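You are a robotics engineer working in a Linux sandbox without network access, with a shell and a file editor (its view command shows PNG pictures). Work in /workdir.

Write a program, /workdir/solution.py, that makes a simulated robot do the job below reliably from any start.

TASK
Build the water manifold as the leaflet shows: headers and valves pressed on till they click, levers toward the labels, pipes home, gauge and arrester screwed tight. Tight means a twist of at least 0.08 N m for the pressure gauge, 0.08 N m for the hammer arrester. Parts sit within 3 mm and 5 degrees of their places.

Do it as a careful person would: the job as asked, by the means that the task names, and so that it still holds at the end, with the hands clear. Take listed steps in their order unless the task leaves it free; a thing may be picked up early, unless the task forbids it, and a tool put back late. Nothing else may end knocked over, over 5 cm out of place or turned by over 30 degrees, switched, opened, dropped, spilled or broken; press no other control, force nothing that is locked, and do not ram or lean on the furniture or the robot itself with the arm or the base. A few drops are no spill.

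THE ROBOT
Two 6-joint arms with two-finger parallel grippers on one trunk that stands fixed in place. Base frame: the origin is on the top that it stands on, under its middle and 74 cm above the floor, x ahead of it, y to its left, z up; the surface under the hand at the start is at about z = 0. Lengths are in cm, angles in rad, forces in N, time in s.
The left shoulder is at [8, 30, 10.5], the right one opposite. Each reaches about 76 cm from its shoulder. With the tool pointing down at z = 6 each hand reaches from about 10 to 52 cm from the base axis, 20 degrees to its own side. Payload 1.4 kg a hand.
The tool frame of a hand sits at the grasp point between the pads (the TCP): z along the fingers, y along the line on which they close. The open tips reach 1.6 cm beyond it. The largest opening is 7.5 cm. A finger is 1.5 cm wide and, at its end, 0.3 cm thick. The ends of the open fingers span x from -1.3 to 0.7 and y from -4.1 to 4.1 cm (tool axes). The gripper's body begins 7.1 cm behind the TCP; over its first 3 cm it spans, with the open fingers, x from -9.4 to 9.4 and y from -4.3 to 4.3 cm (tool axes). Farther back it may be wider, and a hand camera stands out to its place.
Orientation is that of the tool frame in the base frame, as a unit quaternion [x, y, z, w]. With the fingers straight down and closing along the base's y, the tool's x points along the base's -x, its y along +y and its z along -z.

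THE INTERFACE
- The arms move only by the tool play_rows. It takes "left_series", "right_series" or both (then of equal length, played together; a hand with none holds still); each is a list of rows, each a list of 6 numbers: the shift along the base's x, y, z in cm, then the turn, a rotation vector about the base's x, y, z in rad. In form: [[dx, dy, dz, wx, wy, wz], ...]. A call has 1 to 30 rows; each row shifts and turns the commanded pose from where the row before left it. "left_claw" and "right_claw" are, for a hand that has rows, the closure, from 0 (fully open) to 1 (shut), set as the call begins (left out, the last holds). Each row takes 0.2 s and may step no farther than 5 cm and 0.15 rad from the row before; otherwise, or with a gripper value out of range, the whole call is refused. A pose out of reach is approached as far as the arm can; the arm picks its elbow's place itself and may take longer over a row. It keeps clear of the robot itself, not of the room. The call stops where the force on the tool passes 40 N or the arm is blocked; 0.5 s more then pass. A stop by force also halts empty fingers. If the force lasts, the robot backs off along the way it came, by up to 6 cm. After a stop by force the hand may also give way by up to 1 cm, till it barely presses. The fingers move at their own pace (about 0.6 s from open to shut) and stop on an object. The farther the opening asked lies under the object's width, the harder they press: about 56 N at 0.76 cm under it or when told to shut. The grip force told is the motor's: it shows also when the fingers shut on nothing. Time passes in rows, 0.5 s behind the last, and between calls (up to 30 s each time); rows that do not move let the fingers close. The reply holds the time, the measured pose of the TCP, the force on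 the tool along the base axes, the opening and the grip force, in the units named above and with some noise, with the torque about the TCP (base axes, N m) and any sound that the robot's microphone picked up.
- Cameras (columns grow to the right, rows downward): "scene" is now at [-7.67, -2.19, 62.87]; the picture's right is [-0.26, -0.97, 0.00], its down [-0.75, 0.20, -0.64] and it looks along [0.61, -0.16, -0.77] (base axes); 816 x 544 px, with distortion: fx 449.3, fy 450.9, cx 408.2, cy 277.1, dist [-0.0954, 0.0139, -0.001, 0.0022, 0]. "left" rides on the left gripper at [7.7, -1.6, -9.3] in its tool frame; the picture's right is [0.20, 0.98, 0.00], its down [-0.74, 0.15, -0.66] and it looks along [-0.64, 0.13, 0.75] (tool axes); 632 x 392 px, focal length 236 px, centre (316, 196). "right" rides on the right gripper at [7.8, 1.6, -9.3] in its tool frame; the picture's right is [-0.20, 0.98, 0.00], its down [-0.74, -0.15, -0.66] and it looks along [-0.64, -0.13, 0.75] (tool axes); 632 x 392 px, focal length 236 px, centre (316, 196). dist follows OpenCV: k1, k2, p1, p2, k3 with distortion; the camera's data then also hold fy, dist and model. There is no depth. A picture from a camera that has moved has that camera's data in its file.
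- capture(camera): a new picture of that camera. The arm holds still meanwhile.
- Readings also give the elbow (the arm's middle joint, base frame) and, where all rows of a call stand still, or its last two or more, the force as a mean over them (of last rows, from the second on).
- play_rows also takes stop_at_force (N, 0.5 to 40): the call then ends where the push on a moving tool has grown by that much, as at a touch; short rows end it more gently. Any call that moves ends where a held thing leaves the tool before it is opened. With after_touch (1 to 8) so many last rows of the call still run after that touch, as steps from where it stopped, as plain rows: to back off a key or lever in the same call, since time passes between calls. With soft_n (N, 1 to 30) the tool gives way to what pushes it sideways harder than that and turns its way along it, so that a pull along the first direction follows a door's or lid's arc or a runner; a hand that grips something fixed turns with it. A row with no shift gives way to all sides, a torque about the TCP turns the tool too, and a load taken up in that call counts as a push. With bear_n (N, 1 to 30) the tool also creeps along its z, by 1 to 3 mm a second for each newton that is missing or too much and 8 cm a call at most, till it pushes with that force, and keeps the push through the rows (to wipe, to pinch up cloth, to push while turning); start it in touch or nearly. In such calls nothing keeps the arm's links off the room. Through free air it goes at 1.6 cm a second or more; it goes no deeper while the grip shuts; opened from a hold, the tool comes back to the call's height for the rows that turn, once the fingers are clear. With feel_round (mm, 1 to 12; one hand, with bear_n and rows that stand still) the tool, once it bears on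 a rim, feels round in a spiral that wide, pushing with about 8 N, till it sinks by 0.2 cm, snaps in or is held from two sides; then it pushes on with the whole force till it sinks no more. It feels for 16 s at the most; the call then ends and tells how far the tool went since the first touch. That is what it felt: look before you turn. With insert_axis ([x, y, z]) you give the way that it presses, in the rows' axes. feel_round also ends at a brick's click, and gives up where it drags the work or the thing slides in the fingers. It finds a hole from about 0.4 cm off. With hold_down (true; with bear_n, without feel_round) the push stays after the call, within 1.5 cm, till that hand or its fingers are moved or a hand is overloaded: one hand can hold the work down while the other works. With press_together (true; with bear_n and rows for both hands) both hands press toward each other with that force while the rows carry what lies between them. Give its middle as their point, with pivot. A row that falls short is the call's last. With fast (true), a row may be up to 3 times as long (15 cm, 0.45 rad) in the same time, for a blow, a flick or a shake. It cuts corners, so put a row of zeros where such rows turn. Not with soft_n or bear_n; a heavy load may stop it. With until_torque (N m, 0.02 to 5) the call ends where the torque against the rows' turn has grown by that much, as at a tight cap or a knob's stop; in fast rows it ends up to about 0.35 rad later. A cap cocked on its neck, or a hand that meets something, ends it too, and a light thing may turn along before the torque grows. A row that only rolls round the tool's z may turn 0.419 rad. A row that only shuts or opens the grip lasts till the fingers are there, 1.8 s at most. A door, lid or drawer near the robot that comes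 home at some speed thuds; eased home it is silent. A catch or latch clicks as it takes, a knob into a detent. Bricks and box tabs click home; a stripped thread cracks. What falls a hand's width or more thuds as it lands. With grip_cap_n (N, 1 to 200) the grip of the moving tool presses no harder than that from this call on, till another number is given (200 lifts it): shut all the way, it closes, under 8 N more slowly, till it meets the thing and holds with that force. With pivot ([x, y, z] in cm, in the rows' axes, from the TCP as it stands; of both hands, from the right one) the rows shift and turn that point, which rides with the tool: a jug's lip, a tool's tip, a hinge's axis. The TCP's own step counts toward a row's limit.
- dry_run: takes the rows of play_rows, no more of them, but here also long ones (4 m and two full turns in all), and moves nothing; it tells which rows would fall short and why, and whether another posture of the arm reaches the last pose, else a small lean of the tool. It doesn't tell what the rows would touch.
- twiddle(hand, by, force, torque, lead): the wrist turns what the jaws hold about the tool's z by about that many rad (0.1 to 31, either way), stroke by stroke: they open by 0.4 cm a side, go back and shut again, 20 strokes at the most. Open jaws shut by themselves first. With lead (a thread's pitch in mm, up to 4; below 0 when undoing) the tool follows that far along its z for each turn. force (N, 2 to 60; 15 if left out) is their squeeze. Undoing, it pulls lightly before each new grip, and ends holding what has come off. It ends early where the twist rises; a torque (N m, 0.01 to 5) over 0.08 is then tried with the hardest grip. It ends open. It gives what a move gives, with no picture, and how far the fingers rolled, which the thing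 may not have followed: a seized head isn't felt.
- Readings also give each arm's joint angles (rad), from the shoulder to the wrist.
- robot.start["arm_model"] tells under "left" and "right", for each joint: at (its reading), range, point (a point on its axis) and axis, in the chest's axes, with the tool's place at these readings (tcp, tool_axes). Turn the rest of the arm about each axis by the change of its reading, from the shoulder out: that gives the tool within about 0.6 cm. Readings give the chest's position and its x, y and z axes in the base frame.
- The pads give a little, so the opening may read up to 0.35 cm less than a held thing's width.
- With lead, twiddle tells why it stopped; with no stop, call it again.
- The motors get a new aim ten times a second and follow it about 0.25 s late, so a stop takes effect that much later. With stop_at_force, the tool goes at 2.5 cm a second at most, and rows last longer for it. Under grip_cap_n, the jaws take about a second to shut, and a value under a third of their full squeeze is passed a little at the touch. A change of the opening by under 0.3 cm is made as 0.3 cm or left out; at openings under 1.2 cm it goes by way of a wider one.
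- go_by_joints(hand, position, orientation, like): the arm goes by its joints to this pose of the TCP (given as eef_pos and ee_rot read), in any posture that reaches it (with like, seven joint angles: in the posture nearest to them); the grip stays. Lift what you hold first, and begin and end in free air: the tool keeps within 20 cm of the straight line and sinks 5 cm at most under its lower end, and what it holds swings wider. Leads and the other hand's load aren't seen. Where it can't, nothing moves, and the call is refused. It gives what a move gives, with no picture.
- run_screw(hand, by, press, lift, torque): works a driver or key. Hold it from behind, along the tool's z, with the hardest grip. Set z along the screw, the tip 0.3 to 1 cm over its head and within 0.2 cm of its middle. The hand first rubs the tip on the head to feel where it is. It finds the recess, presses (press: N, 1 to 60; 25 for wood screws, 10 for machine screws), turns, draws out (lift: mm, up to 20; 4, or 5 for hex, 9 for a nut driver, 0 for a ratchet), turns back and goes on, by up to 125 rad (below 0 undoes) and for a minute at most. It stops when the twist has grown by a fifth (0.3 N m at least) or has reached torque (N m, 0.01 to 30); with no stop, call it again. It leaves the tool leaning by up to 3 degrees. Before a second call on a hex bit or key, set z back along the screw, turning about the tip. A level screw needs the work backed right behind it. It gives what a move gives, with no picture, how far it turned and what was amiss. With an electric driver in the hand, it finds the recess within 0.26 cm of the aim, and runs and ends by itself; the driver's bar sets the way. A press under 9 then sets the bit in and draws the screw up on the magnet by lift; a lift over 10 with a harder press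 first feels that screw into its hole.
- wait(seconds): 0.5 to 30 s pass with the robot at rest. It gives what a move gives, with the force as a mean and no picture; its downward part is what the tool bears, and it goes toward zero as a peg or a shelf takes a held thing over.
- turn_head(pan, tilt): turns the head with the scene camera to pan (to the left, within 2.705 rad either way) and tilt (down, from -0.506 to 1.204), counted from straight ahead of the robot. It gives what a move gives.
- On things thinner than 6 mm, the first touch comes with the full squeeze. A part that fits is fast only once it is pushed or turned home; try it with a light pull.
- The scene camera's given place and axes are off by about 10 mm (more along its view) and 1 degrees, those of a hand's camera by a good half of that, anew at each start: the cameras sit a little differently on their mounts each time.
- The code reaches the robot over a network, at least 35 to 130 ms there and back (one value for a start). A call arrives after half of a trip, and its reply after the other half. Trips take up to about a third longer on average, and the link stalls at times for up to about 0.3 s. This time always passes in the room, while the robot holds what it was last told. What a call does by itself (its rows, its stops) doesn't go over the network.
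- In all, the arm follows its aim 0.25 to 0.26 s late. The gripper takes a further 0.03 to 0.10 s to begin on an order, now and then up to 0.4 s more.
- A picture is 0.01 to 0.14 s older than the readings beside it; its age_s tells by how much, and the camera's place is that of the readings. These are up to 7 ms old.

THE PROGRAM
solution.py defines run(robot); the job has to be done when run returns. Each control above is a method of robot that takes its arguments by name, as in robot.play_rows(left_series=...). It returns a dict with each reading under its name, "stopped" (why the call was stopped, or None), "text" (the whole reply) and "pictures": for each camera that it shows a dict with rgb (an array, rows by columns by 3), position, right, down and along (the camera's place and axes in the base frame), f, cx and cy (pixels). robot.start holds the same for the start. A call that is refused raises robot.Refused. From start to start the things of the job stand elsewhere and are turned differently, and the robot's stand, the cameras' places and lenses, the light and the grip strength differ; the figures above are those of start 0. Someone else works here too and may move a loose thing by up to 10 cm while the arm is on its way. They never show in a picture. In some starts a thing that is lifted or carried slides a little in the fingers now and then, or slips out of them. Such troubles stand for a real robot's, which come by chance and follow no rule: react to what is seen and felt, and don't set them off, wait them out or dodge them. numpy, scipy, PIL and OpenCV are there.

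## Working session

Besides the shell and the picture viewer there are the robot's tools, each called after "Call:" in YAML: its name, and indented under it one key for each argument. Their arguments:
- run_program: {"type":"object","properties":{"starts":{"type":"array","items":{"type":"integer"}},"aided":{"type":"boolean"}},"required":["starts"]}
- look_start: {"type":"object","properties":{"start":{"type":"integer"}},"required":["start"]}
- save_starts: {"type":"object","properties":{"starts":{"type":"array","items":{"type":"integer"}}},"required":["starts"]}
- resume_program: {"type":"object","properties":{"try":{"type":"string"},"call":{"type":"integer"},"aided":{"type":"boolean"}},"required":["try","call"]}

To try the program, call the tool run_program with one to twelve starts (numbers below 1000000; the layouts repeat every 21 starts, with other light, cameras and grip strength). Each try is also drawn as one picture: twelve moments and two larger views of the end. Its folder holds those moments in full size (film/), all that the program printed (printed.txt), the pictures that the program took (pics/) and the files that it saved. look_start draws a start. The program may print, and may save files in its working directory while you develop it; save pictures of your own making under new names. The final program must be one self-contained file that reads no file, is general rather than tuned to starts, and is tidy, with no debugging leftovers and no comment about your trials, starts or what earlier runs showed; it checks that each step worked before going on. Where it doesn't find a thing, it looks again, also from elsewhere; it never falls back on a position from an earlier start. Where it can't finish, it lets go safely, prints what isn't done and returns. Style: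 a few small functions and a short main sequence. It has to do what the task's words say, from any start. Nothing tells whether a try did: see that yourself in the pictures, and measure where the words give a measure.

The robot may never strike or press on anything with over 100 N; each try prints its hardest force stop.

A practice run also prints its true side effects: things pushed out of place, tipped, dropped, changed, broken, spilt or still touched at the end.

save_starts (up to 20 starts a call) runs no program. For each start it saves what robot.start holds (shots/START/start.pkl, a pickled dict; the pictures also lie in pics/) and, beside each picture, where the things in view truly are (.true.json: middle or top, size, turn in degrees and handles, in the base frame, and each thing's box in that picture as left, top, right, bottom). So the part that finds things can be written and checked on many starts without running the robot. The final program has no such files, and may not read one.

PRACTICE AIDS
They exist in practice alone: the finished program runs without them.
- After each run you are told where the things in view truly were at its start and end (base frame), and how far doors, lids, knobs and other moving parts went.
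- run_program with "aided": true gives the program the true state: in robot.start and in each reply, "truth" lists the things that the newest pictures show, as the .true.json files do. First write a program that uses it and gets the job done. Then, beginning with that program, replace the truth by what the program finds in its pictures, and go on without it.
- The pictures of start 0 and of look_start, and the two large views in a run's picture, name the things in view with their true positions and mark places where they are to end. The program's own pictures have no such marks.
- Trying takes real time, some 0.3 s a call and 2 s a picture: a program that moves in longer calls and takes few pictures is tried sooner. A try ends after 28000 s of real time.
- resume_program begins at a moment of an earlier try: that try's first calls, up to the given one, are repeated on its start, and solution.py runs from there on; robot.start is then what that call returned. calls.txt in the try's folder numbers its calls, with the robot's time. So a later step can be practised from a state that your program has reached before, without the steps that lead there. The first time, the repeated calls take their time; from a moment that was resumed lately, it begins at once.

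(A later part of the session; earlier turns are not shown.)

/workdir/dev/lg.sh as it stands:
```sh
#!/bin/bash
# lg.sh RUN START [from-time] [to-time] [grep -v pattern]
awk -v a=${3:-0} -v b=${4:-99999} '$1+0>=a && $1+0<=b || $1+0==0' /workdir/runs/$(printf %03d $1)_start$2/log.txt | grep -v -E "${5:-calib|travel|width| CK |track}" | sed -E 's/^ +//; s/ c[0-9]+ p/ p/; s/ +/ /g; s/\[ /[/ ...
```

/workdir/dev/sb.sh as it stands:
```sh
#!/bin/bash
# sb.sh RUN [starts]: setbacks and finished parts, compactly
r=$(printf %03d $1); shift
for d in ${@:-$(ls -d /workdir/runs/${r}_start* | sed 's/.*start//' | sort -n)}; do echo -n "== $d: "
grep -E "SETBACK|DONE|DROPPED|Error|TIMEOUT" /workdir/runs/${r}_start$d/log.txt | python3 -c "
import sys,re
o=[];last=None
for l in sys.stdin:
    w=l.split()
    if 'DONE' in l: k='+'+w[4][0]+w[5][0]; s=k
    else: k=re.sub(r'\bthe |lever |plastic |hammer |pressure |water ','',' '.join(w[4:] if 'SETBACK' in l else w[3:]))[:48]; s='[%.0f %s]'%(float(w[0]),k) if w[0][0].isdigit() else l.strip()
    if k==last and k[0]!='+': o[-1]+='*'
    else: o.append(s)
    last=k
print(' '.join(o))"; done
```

Call:
run_program:
  starts: [0,3,10,14,15,17,18,19,20,28,30,34]
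  aided: true

```text
start 0: the program ran to its end; ended at 2664 s after 1106 calls; force stops 0; side effects: none; picture: runs/024_start0/film.png
truly, at the start (base frame, cm): blue plastic pipe middle [40.8, -35.0, 5.4], turned -90.0 degrees; blue plastic pipe middle [40.8, -41.0, 5.4], turned -90.0 degrees; blue plastic pipe middle [40.8, -47.0, 5.4], turned -90.0 degrees; white plastic pipe middle [47.8, -35.0, 5.4], turned -90.0 degrees; red plastic pipe middle [47.8, -41.0, 5.4], turned -90.0 degrees; red plastic pipe middle [47.8, -47.0, 5.4], turned -90.0 degrees; cold water header middle [36.1, 13.5, 3.7], turned 0.0 degrees; pressure gauge middle [22.3, 29.5, 3.2], turned -96.0 degrees; blue lever valve middle [21.6, -54.6, 1.7], turned -124.0 degrees; blue lever valve middle [16.9, -18.8, 1.6], turned -99.0 degrees; blue lever valve middle [14.7, -55.0, 1.1], turned 141.0 degrees; blue lever valve middle [31.3, -34.0, 4.3], turned -90.0 degrees; hot water header middle [36.1, 20.5, 3.7], turned 0.0 degrees; hammer arrester middle [40.2, 27.1, 2.2], turned -16.0 degrees; red lever valve middle [40.3, -55.6, 1.7], turned -135.0 degrees; red lever valve middle [34.4, -41.4, 2.0], turned -19.0 degrees
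truly, at the end (base frame, cm): blue plastic pipe middle [32.8, -12.3, 14.3], turned -90.0 degrees; blue plastic pipe middle [32.8, -6.7, 14.3], turned -74.0 degrees; blue plastic pipe middle [32.8, -1.3, 14.3], turned -58.0 degrees; white plastic pipe middle [32.7, -17.8, 14.3], turned -91.0 degrees; red plastic pipe middle [42.8, -1.3, 14.3], turned 7.0 degrees; red plastic pipe middle [42.8, -6.7, 14.3], turned -87.0 degrees; cold water header middle [32.8, -9.5, 4.6], turned -90.0 degrees; pressure gauge middle [32.8, -24.0, 7.4], turned -151.0 degrees; blue lever valve middle [32.3, -6.7, 8.6], turned -89.0 degrees; blue lever valve middle [32.3, -12.2, 8.6], turned -90.0 degrees; blue lever valve middle [32.3, -1.2, 8.6], turned -89.0 degrees; blue lever valve middle [32.2, -17.7, 8.6], turned -90.0 degrees; hot water header middle [42.8, -4.0, 4.6], turned -90.0 degrees; hammer arrester middle [42.8, -13.0, 9.8], turned -165.0 degrees; red lever valve middle [42.3, -1.2, 8.6], turned -90.0 degrees; red lever valve middle [42.3, -6.7, 8.6], turned -90.0 degrees
The manifold is built.

start 3: the program ran to its end; ended at 2735 s after 1071 calls; force stops 0; side effects: none; picture: runs/024_start3/film.png
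truly, at the start (base frame, cm): blue plastic pipe middle [40.8, -35.0, 5.4], turned -90.0 degrees; blue plastic pipe middle [40.8, -41.0, 5.4], turned -90.0 degrees; blue plastic pipe middle [40.8, -47.0, 5.4], turned -90.0 degrees; white plastic pipe middle [47.8, -35.0, 5.4], turned -90.0 degrees; red plastic pipe middle [47.8, -41.0, 5.4], turned -90.0 degrees; red plastic pipe middle [47.8, -47.0, 5.4], turned -90.0 degrees; cold water header middle [36.1, 13.5, 3.7], turned 0.0 degrees; pressure gauge middle [26.8, 30.9, 3.2], turned 108.0 degrees; blue lever valve middle [29.4, -47.4, 2.0], turned 3.0 degrees; blue lever valve middle [23.8, -43.9, 2.0], turned 126.0 degrees; blue lever valve middle [24.8, -58.5, 1.1], turned -117.0 degrees; blue lever valve middle [50.0, -23.7, 2.0], turned -164.0 degrees; hot water header middle [36.1, 20.5, 3.7], turned 0.0 degrees; hammer arrester middle [51.1, 23.0, 2.1], turned -129.0 degrees; red lever valve middle [46.9, -56.2, 1.6], turned -156.0 degrees; red lever valve middle [35.6, -41.3, 2.0], turned 174.0 degrees
truly, at the end (base frame, cm): blue plastic pipe middle [32.7, -12.2, 14.3], turned -97.0 degrees; blue plastic pipe middle [32.7, -6.7, 14.3], turned -71.0 degrees; blue plastic pipe middle [32.7, -1.2, 14.3], turned -115.0 degrees; white plastic pipe middle [32.7, -17.7, 14.3], turned -121.0 degrees; red plastic pipe middle [42.8, -1.2, 14.3], turned -57.0 degrees; red plastic pipe middle [42.7, -6.7, 14.3], turned -93.0 degrees; cold water header middle [32.8, -9.5, 4.6], turned -90.0 degrees; pressure gauge middle [32.8, -24.0, 7.4], turned -45.0 degrees; blue lever valve middle [32.2, -6.7, 8.6], turned -89.0 degrees; blue lever valve middle [32.2, -1.2, 8.6], turned -91.0 degrees; blue lever valve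 middle [32.2, -12.2, 8.6], turned -89.0 degrees; blue lever valve middle [32.3, -17.7, 8.6], turned -89.0 degrees; hot water header middle [42.8, -4.0, 4.6], turned -90.0 degrees; hammer arrester middle [42.8, -13.0, 9.8], turned -170.0 degrees; red lever valve middle [42.2, -1.2, 8.6], turned -92.0 degrees; red lever valve middle [42.2, -6.7, 8.6], turned -90.0 degrees
The manifold is built.

start 10: the program ran to its end; ended at 3272 s after 1236 calls; force stops 0; side effects: none; picture: runs/024_start10/film.png
truly, at the start (base frame, cm): blue plastic pipe middle [40.8, -35.0, 5.4], turned -90.0 degrees; blue plastic pipe middle [40.8, -41.0, 5.4], turned -90.0 degrees; blue plastic pipe middle [40.8, -47.0, 5.4], turned -90.0 degrees; white plastic pipe middle [47.8, -35.0, 5.4], turned -90.0 degrees; red plastic pipe middle [47.8, -41.0, 5.4], turned -90.0 degrees; red plastic pipe middle [47.8, -47.0, 5.4], turned -90.0 degrees; cold water header middle [36.1, 13.5, 3.7], turned 0.0 degrees; pressure gauge middle [23.2, 28.4, 3.2], turned -8.0 degrees; blue lever valve middle [15.0, -33.8, 1.1], turned -166.0 degrees; blue lever valve middle [25.1, -55.0, 1.8], turned -148.0 degrees; blue lever valve middle [18.0, -50.6, 1.3], turned -180.0 degrees; blue lever valve middle [31.3, -34.0, 4.3], turned -90.0 degrees; hot water header middle [48.0, 31.8, 2.4], turned -110.0 degrees; hammer arrester middle [39.9, 27.3, 2.2], turned -6.0 degrees; red lever valve middle [34.2, -54.3, 1.7], turned -83.0 degrees; red lever valve middle [52.5, -50.5, 2.0], turned -7.0 degrees
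truly, at the end (base frame, cm): blue plastic pipe middle [32.8, -12.2, 14.3], turned -84.0 degrees; blue plastic pipe middle [32.8, -1.3, 14.3], turned -33.0 degrees; blue plastic pipe middle [32.8, -6.7, 14.3], turned 64.0 degrees; white plastic pipe middle [32.7, -17.7, 14.3], turned -85.0 degrees; red plastic pipe middle [42.7, -6.7, 14.3], turned 5.0 degrees; red plastic pipe middle [42.8, -1.2, 14.3], turned -145.0 degrees; cold water header middle [32.8, -9.5, 4.6], turned -90.0 degrees; pressure gauge middle [32.8, -24.0, 7.4], turned -44.0 degrees; blue lever valve middle [32.2, -17.7, 8.6], turned -89.0 degrees; blue lever valve middle [32.3, -6.7, 8.6], turned -89.0 degrees; blue lever valve middle [32.3, -12.2, 8.6], turned -89.0 degrees; blue lever valve middle [32.3, -1.2, 8.6], turned -90.0 degrees; hot water header middle [42.8, -4.0, 4.6], turned -90.0 degrees; hammer arrester middle [42.8, -13.0, 9.8], turned 128.0 degrees; red lever valve middle [42.3, -1.2, 8.6], turned -89.0 degrees; red lever valve middle [42.3, -6.7, 8.6], turned -89.0 degrees
The manifold is built.

start 14: the program ran to its end; ended at 3119 s after 1218 calls; force stops 0; side effects: none; picture: runs/024_start14/film.png
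truly, at the start (base frame, cm): blue plastic pipe middle [40.8, -35.0, 5.4], turned -90.0 degrees; blue plastic pipe middle [40.8, -41.0, 5.4], turned -90.0 degrees; blue plastic pipe middle [40.8, -47.0, 5.4], turned -90.0 degrees; white plastic pipe middle [47.8, -35.0, 5.4], turned -90.0 degrees; red plastic pipe middle [47.8, -41.0, 5.4], turned -90.0 degrees; red plastic pipe middle [47.8, -47.0, 5.4], turned -90.0 degrees; cold water header middle [36.1, 13.5, 3.7], turned 0.0 degrees; pressure gauge middle [21.5, 30.9, 3.2], turned -73.0 degrees; blue lever valve middle [16.6, -51.2, 1.6], turned 107.0 degrees; blue lever valve middle [16.7, -13.5, 1.6], turned 100.0 degrees; blue lever valve middle [23.0, -52.6, 2.0], turned -24.0 degrees; blue lever valve middle [50.4, -25.1, 2.0], turned 75.0 degrees; hot water header middle [31.7, 29.3, 2.4], turned -64.0 degrees; hammer arrester middle [44.8, 26.0, 2.1], turned 109.0 degrees; red lever valve middle [47.1, -52.2, 2.0], turned -72.0 degrees; red lever valve middle [31.4, -51.2, 2.0], turned 105.0 degrees
truly, at the end (base frame, cm): blue plastic pipe middle [32.8, -6.7, 14.3], turned -179.0 degrees; blue plastic pipe middle [32.7, -12.2, 14.3], turned -156.0 degrees; blue plastic pipe middle [32.7, -1.2, 14.3], turned -60.0 degrees; white plastic pipe middle [32.7, -17.7, 14.3], turned -149.0 degrees; red plastic pipe middle [42.8, -6.7, 14.3], turned -5.0 degrees; red plastic pipe middle [42.7, -1.2, 14.3], turned -100.0 degrees; cold water header middle [32.8, -9.5, 4.6], turned -90.0 degrees; pressure gauge middle [32.8, -24.0, 7.4], turned -95.0 degrees; blue lever valve middle [32.3, -1.2, 8.6], turned -91.0 degrees; blue lever valve middle [32.2, -17.7, 8.6], turned -91.0 degrees; blue lever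 valve middle [32.2, -12.2, 8.6], turned -89.0 degrees; blue lever valve middle [32.3, -6.7, 8.6], turned -90.0 degrees; hot water header middle [42.8, -4.0, 4.6], turned -90.0 degrees; hammer arrester middle [42.8, -13.0, 9.8], turned -176.0 degrees; red lever valve middle [42.3, -1.2, 8.6], turned -91.0 degrees; red lever valve middle [42.3, -6.7, 8.6], turned -90.0 degrees
The manifold is built.

start 15: the program ran to its end; ended at 2814 s after 1086 calls; force stops 0; side effects: none; picture: runs/024_start15/film.png
truly, at the start (base frame, cm): blue plastic pipe middle [40.8, -35.0, 5.4], turned -90.0 degrees; blue plastic pipe middle [40.8, -41.0, 5.4], turned -90.0 degrees; blue plastic pipe middle [40.8, -47.0, 5.4], turned -90.0 degrees; white plastic pipe middle [47.8, -35.0, 5.4], turned -90.0 degrees; red plastic pipe middle [47.8, -41.0, 5.4], turned -90.0 degrees; red plastic pipe middle [47.8, -47.0, 5.4], turned -90.0 degrees; cold water header middle [36.1, 13.5, 3.7], turned 0.0 degrees; pressure gauge middle [26.3, 30.8, 3.2], turned 8.0 degrees; blue lever valve middle [23.9, -56.8, 1.3], turned -54.0 degrees; blue lever valve middle [18.8, -21.6, 2.0], turned 111.0 degrees; blue lever valve middle [22.3, -27.9, 2.0], turned 104.0 degrees; blue lever valve middle [31.3, -34.0, 4.3], turned -90.0 degrees; hot water header middle [39.8, 22.1, 2.5], turned 4.0 degrees; hammer arrester middle [33.9, 28.8, 2.1], turned -129.0 degrees; red lever valve middle [34.6, -41.9, 2.0], turned 131.0 degrees; red lever valve middle [37.3, -53.3, 2.0], turned 145.0 degrees
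truly, at the end (base frame, cm): blue plastic pipe middle [32.7, -12.2, 14.3], turned 4.0 degrees; blue plastic pipe middle [32.8, -6.8, 14.3], turned -73.0 degrees; blue plastic pipe middle [32.8, -1.2, 14.3], turned -68.0 degrees; white plastic pipe middle [32.8, -17.8, 14.3], turned -64.0 degrees; red plastic pipe middle [42.8, -1.2, 14.3], turned -52.0 degrees; red plastic pipe middle [42.8, -6.7, 14.3], turned -85.0 degrees; cold water header middle [32.8, -9.5, 4.6], turned -90.0 degrees; pressure gauge middle [32.9, -24.0, 7.4], turned -24.0 degrees; blue lever valve middle [32.3, -12.2, 8.6], turned -89.0 degrees; blue lever valve middle [32.3, -6.7, 8.6], turned -88.0 degrees; blue lever valve middle [32.3, -1.2, 8.6], turned -89.0 degrees; blue lever valve middle [32.3, -17.7, 8.6], turned -90.0 degrees; hot water header middle [42.8, -4.0, 4.6], turned -90.0 degrees; hammer arrester middle [42.9, -13.0, 9.8], turned -143.0 degrees; red lever valve middle [42.3, -6.7, 8.6], turned -89.0 degrees; red lever valve middle [42.3, -1.2, 8.6], turned -89.0 degrees
The manifold is built.

start 17: the program ran to its end; ended at 2932 s after 1144 calls; force stops 0; side effects: none; picture: runs/024_start17/film.png
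truly, at the start (base frame, cm): blue plastic pipe middle [40.8, -35.0, 5.4], turned -90.0 degrees; blue plastic pipe middle [40.8, -41.0, 5.4], turned -90.0 degrees; blue plastic pipe middle [40.8, -47.0, 5.4], turned -90.0 degrees; white plastic pipe middle [47.8, -35.0, 5.4], turned -90.0 degrees; red plastic pipe middle [47.8, -41.0, 5.4], turned -90.0 degrees; red plastic pipe middle [47.8, -47.0, 5.4], turned -90.0 degrees; cold water header middle [36.1, 13.5, 3.7], turned 0.0 degrees; pressure gauge middle [24.6, 30.8, 3.2], turned 48.0 degrees; blue lever valve middle [16.9, -21.4, 1.6], turned 118.0 degrees; blue lever valve middle [28.3, -54.0, 1.7], turned -96.0 degrees; blue lever valve middle [29.3, -46.8, 2.0], turned -42.0 degrees; blue lever valve middle [36.5, -33.2, 2.0], turned -36.0 degrees; hot water header middle [36.1, 20.5, 3.7], turned 0.0 degrees; hammer arrester middle [41.2, 25.1, 2.2], turned -90.0 degrees; red lever valve middle [43.9, -52.3, 2.0], turned 96.0 degrees; red lever valve middle [38.1, -51.1, 2.0], turned 3.0 degrees
truly, at the end (base frame, cm): blue plastic pipe middle [32.8, -12.2, 14.3], turned -117.0 degrees; blue plastic pipe middle [32.8, -6.7, 14.3], turned -101.0 degrees; blue plastic pipe middle [32.8, -1.1, 14.3], turned -60.0 degrees; white plastic pipe middle [32.8, -17.7, 14.3], turned -22.0 degrees; red plastic pipe middle [42.8, -1.2, 14.3], turned 29.0 degrees; red plastic pipe middle [42.8, -6.7, 14.3], turned -123.0 degrees; cold water header middle [32.8, -9.5, 4.6], turned -90.0 degrees; pressure gauge middle [32.8, -24.0, 7.4], turned 47.0 degrees; blue lever valve middle [32.3, -1.2, 8.6], turned -85.0 degrees; blue lever valve middle [32.3, -17.7, 8.6], turned -91.0 degrees; blue lever valve middle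 [32.3, -12.2, 8.6], turned -91.0 degrees; blue lever valve middle [32.3, -6.7, 8.6], turned -90.0 degrees; hot water header middle [42.8, -4.0, 4.6], turned -90.0 degrees; hammer arrester middle [42.9, -13.0, 9.8], turned -94.0 degrees; red lever valve middle [42.3, -1.2, 8.6], turned -90.0 degrees; red lever valve middle [42.3, -6.7, 8.6], turned -91.0 degrees
The manifold is built.

start 18: the program ran to its end; ended at 3152 s after 1224 calls; force stops 0; side effects: none; picture: runs/024_start18/film.png
truly, at the start (base frame, cm): blue plastic pipe middle [40.8, -35.0, 5.4], turned -90.0 degrees; blue plastic pipe middle [40.8, -41.0, 5.4], turned -90.0 degrees; blue plastic pipe middle [40.8, -47.0, 5.4], turned -90.0 degrees; white plastic pipe middle [47.8, -35.0, 5.4], turned -90.0 degrees; red plastic pipe middle [47.8, -41.0, 5.4], turned -90.0 degrees; red plastic pipe middle [47.8, -47.0, 5.4], turned -90.0 degrees; cold water header middle [32.5, 13.2, 3.7], turned -179.0 degrees; pressure gauge middle [22.5, 32.6, 3.2], turned 69.0 degrees; blue lever valve middle [21.9, -43.7, 2.0], turned -154.0 degrees; blue lever valve middle [21.6, -16.7, 2.0], turned 99.0 degrees; blue lever valve middle [22.9, -56.9, 1.5], turned -32.0 degrees; blue lever valve middle [36.9, -33.5, 2.1], turned -5.0 degrees; hot water header middle [36.1, 20.5, 3.7], turned 0.0 degrees; hammer arrester middle [42.6, 32.7, 2.1], turned -157.0 degrees; red lever valve middle [34.8, -48.5, 2.0], turned -29.0 degrees; red lever valve middle [48.2, -55.8, 1.1], turned 91.0 degrees
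truly, at the end (base frame, cm): blue plastic pipe middle [32.8, -6.7, 14.3], turned -25.0 degrees; blue plastic pipe middle [32.7, -12.3, 14.3], turned -133.0 degrees; blue plastic pipe middle [32.8, -1.2, 14.3], turned -111.0 degrees; white plastic pipe middle [32.7, -17.8, 14.3], turned -152.0 degrees; red plastic pipe middle [42.8, -1.2, 14.3], turned -1.0 degrees; red plastic pipe middle [42.8, -6.7, 14.3], turned -130.0 degrees; cold water header middle [32.8, -9.5, 4.6], turned -90.0 degrees; pressure gauge middle [32.8, -24.0, 7.4], turned -47.0 degrees; blue lever valve middle [32.2, -12.2, 8.6], turned -91.0 degrees; blue lever valve middle [32.3, -1.2, 8.6], turned -90.0 degrees; blue lever valve middle [32.3, -6.7, 8.6], turned -89.0 degrees; blue lever valve middle [32.3, -17.7, 8.6], turned -90.0 degrees; hot water header middle [42.8, -4.0, 4.6], turned -90.0 degrees; hammer arrester middle [42.8, -13.0, 9.8], turned 146.0 degrees; red lever valve middle [42.3, -1.2, 8.6], turned -90.0 degrees; red lever valve middle [42.3, -6.7, 8.6], turned -90.0 degrees
The manifold is built.

start 19: the program ran to its end; ended at 3037 s after 1183 calls; force stops 0; side effects: none; picture: runs/024_start19/film.png
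truly, at the start (base frame, cm): blue plastic pipe middle [40.8, -35.0, 5.4], turned -90.0 degrees; blue plastic pipe middle [40.8, -41.0, 5.4], turned -90.0 degrees; blue plastic pipe middle [40.8, -47.0, 5.4], turned -90.0 degrees; white plastic pipe middle [47.8, -35.0, 5.4], turned -90.0 degrees; red plastic pipe middle [47.8, -41.0, 5.4], turned -90.0 degrees; red plastic pipe middle [47.8, -47.0, 5.4], turned -90.0 degrees; cold water header middle [36.1, 13.5, 3.7], turned 0.0 degrees; pressure gauge middle [28.6, 26.9, 3.2], turned -67.0 degrees; blue lever valve middle [19.8, -55.7, 1.1], turned -90.0 degrees; blue lever valve middle [17.3, -14.5, 1.5], turned 166.0 degrees; blue lever valve middle [29.5, -46.6, 2.0], turned 147.0 degrees; blue lever valve middle [33.6, -32.1, 2.0], turned 37.0 degrees; hot water header middle [36.1, 20.5, 3.7], turned 0.0 degrees; hammer arrester middle [50.6, 28.6, 2.2], turned 50.0 degrees; red lever valve middle [52.9, -40.5, 2.0], turned 165.0 degrees; red lever valve middle [35.1, -49.3, 2.0], turned 156.0 degrees
truly, at the end (base frame, cm): blue plastic pipe middle [32.8, -12.2, 14.3], turned -94.0 degrees; blue plastic pipe middle [32.8, -6.7, 14.3], turned -86.0 degrees; blue plastic pipe middle [32.7, -1.2, 14.3], turned -54.0 degrees; white plastic pipe middle [32.7, -17.7, 14.3], turned -29.0 degrees; red plastic pipe middle [42.8, -6.7, 14.3], turned 31.0 degrees; red plastic pipe middle [42.8, -1.2, 14.3], turned -97.0 degrees; cold water header middle [32.8, -9.5, 4.6], turned -90.0 degrees; pressure gauge middle [32.8, -24.0, 7.4], turned 167.0 degrees; blue lever valve middle [32.3, -1.2, 8.6], turned -88.0 degrees; blue lever valve middle [32.3, -6.7, 8.6], turned -92.0 degrees; blue lever valve middle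 [32.3, -12.2, 8.6], turned -90.0 degrees; blue lever valve middle [32.3, -17.7, 8.6], turned -90.0 degrees; hot water header middle [42.8, -4.0, 4.6], turned -90.0 degrees; hammer arrester middle [42.8, -13.0, 9.8], turned 171.0 degrees; red lever valve middle [42.3, -6.7, 8.6], turned -90.0 degrees; red lever valve middle [42.3, -1.2, 8.6], turned -90.0 degrees
The manifold is built.

start 20: the program ran to its end; ended at 2582 s after 1018 calls; force stops 0; side effects: none; picture: runs/024_start20/film.png
truly, at the start (base frame, cm): blue plastic pipe middle [40.8, -35.0, 5.4], turned -90.0 degrees; blue plastic pipe middle [40.8, -41.0, 5.4], turned -90.0 degrees; blue plastic pipe middle [40.8, -47.0, 5.4], turned -90.0 degrees; white plastic pipe middle [47.8, -35.0, 5.4], turned -90.0 degrees; red plastic pipe middle [47.8, -41.0, 5.4], turned -90.0 degrees; red plastic pipe middle [47.8, -47.0, 5.4], turned -90.0 degrees; cold water header middle [36.1, 13.5, 3.7], turned 0.0 degrees; pressure gauge middle [11.0, 2.7, 2.3], turned -34.0 degrees; blue lever valve middle [20.4, -21.0, 2.0], turned -171.0 degrees; blue lever valve middle [25.5, -45.2, 2.0], turned -137.0 degrees; blue lever valve middle [28.0, -54.4, 1.9], turned -150.0 degrees; blue lever valve middle [31.3, -34.0, 4.3], turned -90.0 degrees; hot water header middle [47.6, 33.6, 2.1], turned -125.0 degrees; hammer arrester middle [52.6, 26.1, 2.1], turned -129.0 degrees; red lever valve middle [37.9, -54.8, 1.8], turned -123.0 degrees; red lever valve middle [34.7, -47.9, 2.0], turned 165.0 degrees
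truly, at the end (base frame, cm): blue plastic pipe middle [32.8, -12.2, 14.3], turned -24.0 degrees; blue plastic pipe middle [32.8, -6.7, 14.3], turned -28.0 degrees; blue plastic pipe middle [32.7, -1.2, 14.3], turned -91.0 degrees; white plastic pipe middle [32.7, -17.7, 14.3], turned -30.0 degrees; red plastic pipe middle [42.7, -1.2, 14.3], turned -54.0 degrees; red plastic pipe middle [42.8, -6.7, 14.3], turned -93.0 degrees; cold water header middle [32.8, -9.5, 4.6], turned -90.0 degrees; pressure gauge middle [32.8, -24.0, 7.4], turned -155.0 degrees; blue lever valve middle [32.3, -6.7, 8.6], turned -93.0 degrees; blue lever valve middle [32.3, -17.7, 8.6], turned -90.0 degrees; blue lever valve middle [32.3, -12.2, 8.6], turned -90.0 degrees; blue lever valve middle [32.2, -1.2, 8.6], turned -91.0 degrees; hot water header middle [42.8, -4.0, 4.6], turned -90.0 degrees; hammer arrester middle [42.8, -13.0, 9.8], turned 11.0 degrees; red lever valve middle [42.3, -6.7, 8.6], turned -90.0 degrees; red lever valve middle [42.2, -1.2, 8.6], turned -92.0 degrees
The manifold is built.

start 28: the program ran to its end; ended at 2991 s after 1180 calls; force stops 0; side effects: none; picture: runs/024_start28/film.png
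truly, at the start (base frame, cm): blue plastic pipe middle [40.8, -35.0, 5.4], turned -90.0 degrees; blue plastic pipe middle [40.8, -41.0, 5.4], turned -90.0 degrees; blue plastic pipe middle [40.8, -47.0, 5.4], turned -90.0 degrees; white plastic pipe middle [47.8, -35.0, 5.4], turned -90.0 degrees; red plastic pipe middle [47.8, -41.0, 5.4], turned -90.0 degrees; red plastic pipe middle [47.8, -47.0, 5.4], turned -90.0 degrees; cold water header middle [36.1, 13.5, 3.7], turned 0.0 degrees; pressure gauge middle [22.6, 29.4, 3.2], turned 130.0 degrees; blue lever valve middle [21.6, -25.4, 2.0], turned -160.0 degrees; blue lever valve middle [22.3, -36.6, 2.0], turned -149.0 degrees; blue lever valve middle [17.8, -49.7, 1.3], turned 176.0 degrees; blue lever valve middle [50.4, -20.3, 2.0], turned 106.0 degrees; hot water header middle [33.7, 19.9, 2.5], turned 174.0 degrees; hammer arrester middle [46.6, 26.9, 2.1], turned 167.0 degrees; red lever valve middle [38.7, -52.2, 2.0], turned 41.0 degrees; red lever valve middle [51.4, -55.7, 1.3], turned -109.0 degrees
truly, at the end (base frame, cm): blue plastic pipe middle [32.7, -12.1, 14.3], turned -20.0 degrees; blue plastic pipe middle [32.7, -6.7, 14.3], turned -95.0 degrees; blue plastic pipe middle [32.7, -1.2, 14.3], turned -1.0 degrees; white plastic pipe middle [32.6, -17.7, 14.3], turned 31.0 degrees; red plastic pipe middle [42.7, -6.7, 14.3], turned -54.0 degrees; red plastic pipe middle [42.8, -1.2, 14.3], turned -97.0 degrees; cold water header middle [32.8, -9.5, 4.6], turned -90.0 degrees; pressure gauge middle [32.7, -24.0, 7.4], turned 63.0 degrees; blue lever valve middle [32.2, -12.2, 8.6], turned -91.0 degrees; blue lever valve middle [32.2, -17.7, 8.6], turned -90.0 degrees; blue lever valve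 middle [32.2, -1.2, 8.6], turned -90.0 degrees; blue lever valve middle [32.2, -6.7, 8.6], turned -90.0 degrees; hot water header middle [42.8, -4.0, 4.6], turned -90.0 degrees; hammer arrester middle [42.8, -13.0, 9.8], turned 142.0 degrees; red lever valve middle [42.2, -6.7, 8.6], turned -91.0 degrees; red lever valve middle [42.2, -1.2, 8.6], turned -90.0 degrees
The manifold is built.

start 30: the program ran to its end; ended at 3556 s after 1191 calls; force stops 0; side effects: none; picture: runs/024_start30/film.png
truly, at the start (base frame, cm): blue plastic pipe middle [40.8, -35.0, 5.4], turned -90.0 degrees; blue plastic pipe middle [40.8, -41.0, 5.4], turned -90.0 degrees; blue plastic pipe middle [40.8, -47.0, 5.4], turned -90.0 degrees; white plastic pipe middle [47.8, -35.0, 5.4], turned -90.0 degrees; red plastic pipe middle [47.8, -41.0, 5.4], turned -90.0 degrees; red plastic pipe middle [47.8, -47.0, 5.4], turned -90.0 degrees; cold water header middle [36.1, 13.5, 3.7], turned 0.0 degrees; pressure gauge middle [21.9, 30.0, 3.2], turned -15.0 degrees; blue lever valve middle [17.5, -14.9, 1.7], turned -127.0 degrees; blue lever valve middle [23.3, -20.0, 2.1], turned 131.0 degrees; blue lever valve middle [17.8, -24.9, 1.3], turned 174.0 degrees; blue lever valve middle [35.9, -34.2, 2.0], turned -53.0 degrees; hot water header middle [38.6, 27.3, 2.5], turned -87.0 degrees; hammer arrester middle [45.9, 28.1, 2.2], turned -39.0 degrees; red lever valve middle [53.3, -51.3, 1.9], turned 40.0 degrees; red lever valve middle [37.9, -52.8, 2.0], turned 89.0 degrees
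truly, at the end (base frame, cm): white plastic pipe middle [47.8, -35.0, 5.4], turned -90.0 degrees; red plastic pipe middle [22.2, -10.1, 5.4], turned -161.0 degrees; cold water header middle [32.8, -9.5, 4.6], turned -90.0 degrees; pressure gauge middle [32.8, -24.0, 7.4], turned -93.0 degrees; blue lever valve middle [32.2, -6.6, 8.6], turned -92.0 degrees; blue lever valve middle [32.3, -12.2, 8.6], turned -90.0 degrees; blue lever valve middle [17.9, -24.9, 1.3], turned 176.0 degrees; blue lever valve middle [32.3, -1.1, 8.6], turned -92.0 degrees; hot water header middle [42.8, -4.0, 4.6], turned -90.0 degrees; hammer arrester middle [42.8, -13.0, 9.8], turned 57.0 degrees; red lever valve middle [42.3, -6.7, 8.6], turned -90.0 degrees; red lever valve middle [42.3, -1.2, 8.6], turned -91.0 degrees; manifold mounting plate middle [36.3, -10.0, 2.7], turned -90.0 degrees; plumbing parts board middle [36.3, -10.0, 1.4], turned -90.0 degrees; water manifold leaflet middle [64.0, -10.0, 13.3], turned -90.0 degrees
nch.done, step)), 16 * len(step))
                           ~~~~~~~^^^^^^^^^^^^^
  File "solution.py", line 1948, in advance
    if step and _S.t - _S.last > 700: LOG('TIMEOUT'); raise KeyboardInterrupt
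                                                      ^^^^^^^^^^^^^^^^^^^^^^^
KeyboardInterrupt

start 34: the program ran to its end; ended at 3247 s after 1381 calls; force stops 0; side effects: none; picture: runs/024_start34/film.png
truly, at the start (base frame, cm): blue plastic pipe middle [40.8, -35.0, 5.4], turned -90.0 degrees; blue plastic pipe middle [40.8, -41.0, 5.4], turned -90.0 degrees; blue plastic pipe middle [40.8, -47.0, 5.4], turned -90.0 degrees; white plastic pipe middle [47.8, -35.0, 5.4], turned -90.0 degrees; red plastic pipe middle [47.8, -41.0, 5.4], turned -90.0 degrees; red plastic pipe middle [47.8, -47.0, 5.4], turned -90.0 degrees; cold water header middle [39.5, 33.3, 3.7], turned 7.0 degrees; pressure gauge middle [19.7, 1.8, 3.2], turned -135.0 degrees; blue lever valve middle [22.9, -28.7, 2.0], turned -38.0 degrees; blue lever valve middle [18.9, -56.4, 1.1], turned -120.0 degrees; blue lever valve middle [14.4, -32.9, 1.1], turned -160.0 degrees; blue lever valve middle [34.2, -34.0, 2.0], turned -176.0 degrees; hot water header middle [32.0, 22.9, 2.5], turned -18.0 degrees; hammer arrester middle [49.6, 22.7, 2.2], turned 154.0 degrees; red lever valve middle [37.8, -55.2, 1.7], turned -29.0 degrees; red lever valve middle [34.8, -50.4, 2.0], turned -61.0 degrees
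truly, at the end (base frame, cm): blue plastic pipe middle [32.7, -12.2, 14.3], turned -151.0 degrees; blue plastic pipe middle [32.8, -1.2, 14.3], turned 68.0 degrees; blue plastic pipe middle [32.8, -6.7, 14.3], turned -116.0 degrees; white plastic pipe middle [32.7, -17.8, 14.3], turned -117.0 degrees; red plastic pipe middle [42.8, -6.7, 14.3], turned -30.0 degrees; red plastic pipe middle [42.8, -1.2, 14.3], turned -46.0 degrees; cold water header middle [32.8, -9.5, 4.6], turned -90.0 degrees; pressure gauge middle [32.8, -24.0, 7.4], turned -160.0 degrees; blue lever valve middle [32.2, -12.2, 8.6], turned -90.0 degrees; blue lever valve middle [32.2, -17.7, 8.6], turned -88.0 degrees; blue lever valve middle [32.2, -6.7, 8.6], turned -90.0 degrees; blue lever valve middle [32.3, -1.2, 8.6], turned -89.0 degrees; hot water header middle [42.8, -4.0, 4.6], turned -90.0 degrees; hammer arrester middle [42.8, -13.0, 9.7], turned -153.0 degrees; red lever valve middle [42.3, -6.7, 8.6], turned -89.0 degrees; red lever valve middle [42.2, -1.2, 8.6], turned -91.0 degrees
The manifold is built.
```

```bash
cd /workdir/dev; ./sb.sh 24 | sed -E 's/\+[a-z]{2} ?//g' | cut -c1-700
```

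```text
== 0: [1238 something is in fingers' way] [1272 fingers missed red valve] [1635 blue valve isn't where it was] [2196 red pipe isn't home] [2614 white pipe can't be made out in fingers] 
== 3: [1476 blue valve isn't where it was]** 
== 10: [1384 red valve isn't where it was] [1642 fingers missed blue valve] [1689 stopped in row 23 (right hand): held thing left ] [1690 DROPPED [21.77 -4.33 8.96]] [2103 stopped in row 9 (right hand): held thing left t] [2104 DROPPED [22.53 -9.08 12.91]] [2206 blue valve isn't where it was] [2408 blue valve can't be gripped]**** 
== 14: [1476 red valve isn't where it was] [1521 fingers missed red valve] [1746 blue valve isn't where it was]* [2339 blue valve isn't where it was] [2461 right hand doesn't get to its place] 
== 15: [1358 red valve isn't where it was]* [1618 blue valve isn't where it was]** 
== 17: [1506 red valve isn't where it was]* [1896 stopped in row 5 (right hand): held thing left t] [1897 DROPPED [ 31.94 -52.92 9.54]] [1947 no clear way for right arm]*** 
== 18: [1006 red valve isn't where it was] [1685 blue valve isn't where it was] [2416 blue valve isn't where it was] [2454 something is in fingers' way] 
== 19: [1194 red valve isn't where it was] [2248 stopped in row 3 (left hand): arm was blocked; c] [2464 blue valve isn't where it was] 
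== 20: [217 hot header isn't what it seemed] [1708 blue valve isn't where it was] 
== 28: [185 hot header isn't where it was] [1176 red valve isn't where it was] [1210 fingers missed red valve] [1238 red valve isn't where it was]** [2199 blue valve isn't where it was] 
== 30: [509 arrester isn't where it was] [1298 red valve isn't where it was] [1716 blue valve isn't where it was] [2034 blue valve isn't where it was]** [2234 something is in fingers' way] [2305 blue valve isn't where it was]* [2652 blue valve isn't where it was]* [3556 TIMEOUT] if step and _S.t - _S.last > 700: LOG('TIMEOUT'); raise KeyboardInterrupt
== 34: [1413 blue valve isn't where it was] [1435 right hand doesn't get to its place] [1444 blue valve isn't where it was]** [2084 something is in fingers' way] [2661 red pipe didn't go in] [2746 red pipe can't be made out in fingers] 
```

```bash
cd /workdir/dev; ./lg.sh 24 30 2500 9999 'calib|width| CK |track|settle|load|held|lineup|press|update|travel|down|seen' | sed -E 's/say play_rows//; s/out of reach, approached as far as the arm can.*body;/MEET/; s/blue lever //' | awk '{k=$3$4$5$6$7} !(k==last){print} {last=k}' | cut -c1-150 | head -60
```

```text
2524.0 p163  heard: snap
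2531.5 p165 DONE valve true-seat [-0.07 0.1 0.02] true [32.2, -6.6, 8.6] yaw -92.00 tilt 1 [5.2, 12.1]
2531.5 p165 PLAN valve [22.52 -24.73 3.03] NONE
2531.5 p165 PLAN valve [17.5 -26.56 1.34] NONE
2531.5 p165 PLAN valve [22.52 -24.73 3.03] NONE
2580.5 p166 pre 0.76 [0.01 0.28 0.01] [-10.92 4.65 -2.29]
2596.3 p167 PLAN valve [22.81 -23.93 6.54] right steps 2 h[0. 0. 5.4] w4.3/4.3 tilt 37->37 to [20. 6. 2.] up0 cost 0.0
2624.1 p168 PLAN valve [22.37 8.37 3.14] left steps 1 h[0. 0. 5.4] w4.3/4.3 tilt 40->45 to [33. -14. 5.] up1 cost 1.3
2651.9 p169 pre 0.21 [-1.39 0.01 -0.1 ] [14.78 11.37 -0.13]
2651.9 p169 SETBACK the valve isn't where it was
2651.9 p169 PLAN valve [17.5 -26.56 1.34] NONE
2662.8 p170 PLAN valve [20.16 9.65 2.01] left steps 2 h[-0.5 -0.1 3.9] w5.4/5.4 tilt 37->54 to [22. 4. 1.] up1 cost 2.1
2679.6 p171 pre 0.86 [-0.14 0.16 -0.07] [-2.86 -2.47 0.86]
2697.0 p172 PLAN valve [19.61 10.02 5.97] left steps 2 h[-0.5 -0.1 3.9] w5.4/5.4 tilt 38->54 to [22. 4. 1.] up1 cost 0.0
2727.7 p173 PLAN valve [22.36 3.37 4.3 ] right steps 1 h[0. 0. 5.4] w4.3/4.3 tilt 0->0 to [33. -14. 5.] up1 cost 0.8
2759.4 p174 pre 0.89 [0.46 -0.17 -0.05] [0.35 -0.45 -19.22]
2759.4 p174 SETBACK the valve isn't where it was
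2759.4 p174 PLAN valve [22.73 3.08 4.25] right steps 1 h[0. 0. 5.4] w4.3/4.3 tilt 1->0 to [33. -14. 5.] up1 cost 1.6
2769.0 p175 pre 0.97 [-0.04 -0.06 0. ] [-0.44 0.12 0.07]
2785.0 p176 PLAN valve [22.31 2.65 7.84] right steps 1 h[0. 0. 5.4] w2.3/4.3 tilt 1->0 to [33. -14. 5.] up1 cost 0.0
2837.0 p181  heard: snap
2843.5 p183 DONE valve true-seat [-0.07 0. 0.02] true [32.2, -12.2, 8.6] yaw -90.00 tilt 0 [5.2, 12.0]
2843.5 p183 PLAN valve [17.5 -26.56 1.34] NONE
2843.5 p183 PLAN red plastic pipe [22.34 -6.63 5.41] right steps 1 h[0. 0. 5.6] w3.6/3.6 tilt 0->0 to [22. -12. 1.] up1 cost 0.5
2873.3 p184 PLAN valve [17.5 -26.56 1.34] NONE
2873.3 p184 PLAN red plastic pipe [21.86 -6.94 5.41] right steps 1 h[0. 0. 5.6] w3.6/3.6 tilt 0->0 to [22. -12. 1.] up1 cost 0.5
2906.9 p185 pre 0.82 [0.13 -0.14 -0.11] [-0.04 0.1 -0.33]
2919.1 p186 PLAN red plastic pipe [21.71 -7.41 9.18] right steps 1 h[0. 0. 5.6] w3.6/3.6 tilt 0->0 to [22. -12. 1.] up1 cost 0.0
2936.2 p187 PLAN valve [17.5 -26.56 1.34] NONE
2936.2 p187 PLAN red plastic pipe [22.34 -11.63 5.41] right steps 1 h[0. 0. 5.6] w3.6/3.6 tilt 0->0 to [22. -12. 1.] up1 cost 0.5
2965.0 p188 PLAN valve [17.5 -26.56 1.34] NONE
2965.0 p188 PLAN red plastic pipe [21.97 -11.91 5.41] right steps 1 h[0. 0. 5.6] w3.6/3.6 tilt 0->0 to [22. -12. 1.] up1 cost 0.5
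2993.7 p189 pre 0.89 [0.02 -0.09 -0.14] [-0.2 0.25 -0.52]
3005.8 p190 PLAN red plastic pipe [21.74 -12.26 9.06] right steps 1 h[0. 0. 5.6] w3.6/3.6 tilt 1->0 to [22. -12. 1.] up1 cost 0.0
3024.0 p191 PLAN valve [17.5 -26.56 1.34] NONE
3024.0 p191 PLAN red plastic pipe [22.34 -11.63 5.41] right steps 1 h[0. 0. 5.6] w3.6/3.6 tilt 0->0 to [22. -12. 1.] up1 cost 0.5
3052.3 p192 PLAN valve [17.5 -26.56 1.34] NONE
3052.3 p192 PLAN red plastic pipe [21.94 -11.87 5.41] right steps 1 h[0. 0. 5.6] w3.6/3.6 tilt 0->0 to [22. -12. 1.] up1 cost 0.5
3081.8 p193 pre 0.85 [-0.02 -0.09 -0.1 ] [0.07 0. -0.41]
3093.9 p194 PLAN red plastic pipe [21.59 -12.19 8.97] right steps 1 h[0. 0. 5.6] w3.6/3.6 tilt 1->1 to [22. -12. 1.] up1 cost 0.0
3109.7 p195 PLAN valve [17.5 -26.56 1.34] NONE
3109.7 p195 PLAN red plastic pipe [22.34 -11.63 5.41] right steps 1 h[0. 0. 5.6] w3.6/3.6 tilt 0->0 to [22. -12. 1.] up1 cost 0.5
3138.7 p196 PLAN valve [17.5 -26.56 1.34] NONE
3138.7 p196 PLAN red plastic pipe [21.96 -11.94 5.41] right steps 1 h[0. 0. 5.6] w3.6/3.6 tilt 0->0 to [22. -12. 1.] up1 cost 0.5
3170.8 p197 pre 0.85 [-0.02 -0.1 -0.11] [-0.06 0.01 -0.8 ]
3182.9 p198 PLAN red plastic pipe [21.58 -12.27 9.15] right steps 1 h[0. 0. 5.6] w3.6/3.6 tilt 1->0 to [22. -12. 1.] up1 cost 0.0
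3198.7 p199 PLAN valve [17.5 -26.56 1.34] NONE
3198.7 p199 PLAN red plastic pipe [22.34 -11.63 5.41] right steps 1 h[0. 0. 5.6] w3.6/3.6 tilt 0->0 to [22. -12. 1.] up1 cost 0.5
3228.1 p200 PLAN valve [17.5 -26.56 1.34] NONE
3228.1 p200 PLAN red plastic pipe [21.96 -11.83 5.41] right steps 1 h[0. 0. 5.6] w3.6/3.6 tilt 0->0 to [22. -12. 1.] up1 cost 0.5
3260.1 p201 pre 0.87 [-0.02 -0.09 -0.07] [0.13 -0.05 -0.31]
3272.2 p202 PLAN red plastic pipe [21.72 -12.09 9.28] right steps 1 h[0. 0. 5.6] w3.6/3.6 tilt 0->0 to [22. -12. 1.] up1 cost 0.0
3288.5 p203 PLAN valve [17.5 -26.56 1.34] NONE
3288.5 p203 PLAN red plastic pipe [22.34 -11.63 5.41] right steps 1 h[0. 0. 5.6] w3.6/3.6 tilt 0->0 to [22. -12. 1.] up1 cost 0.5
3319.1 p204 PLAN valve [17.5 -26.56 1.34] NONE
3319.1 p204 PLAN red plastic pipe [22.1 -11.82 5.41] right steps 1 h[0. 0. 5.6] w3.6/3.6 tilt 0->0 to [22. -12. 1.] up1 cost 0.5
3349.3 p205 pre 0.86 [-0.04 -0.09 -0.08] [-0.09 -0.02 -0.78]
3361.4 p206 PLAN red plastic pipe [21.8 -12.12 9.05] right steps 1 h[0. 0. 5.6] w3.6/3.6 tilt 1->1 to [22. -12. 1.] up1 cost 0.0
3377.5 p207 PLAN valve [17.5 -26.56 1.34] NONE
3377.5 p207 PLAN red plastic pipe [22.34 -11.63 5.41] right steps 1 h[0. 0. 5.6] w3.6/3.6 tilt 0->0 to [22. -12. 1.] up1 cost 0.5
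```

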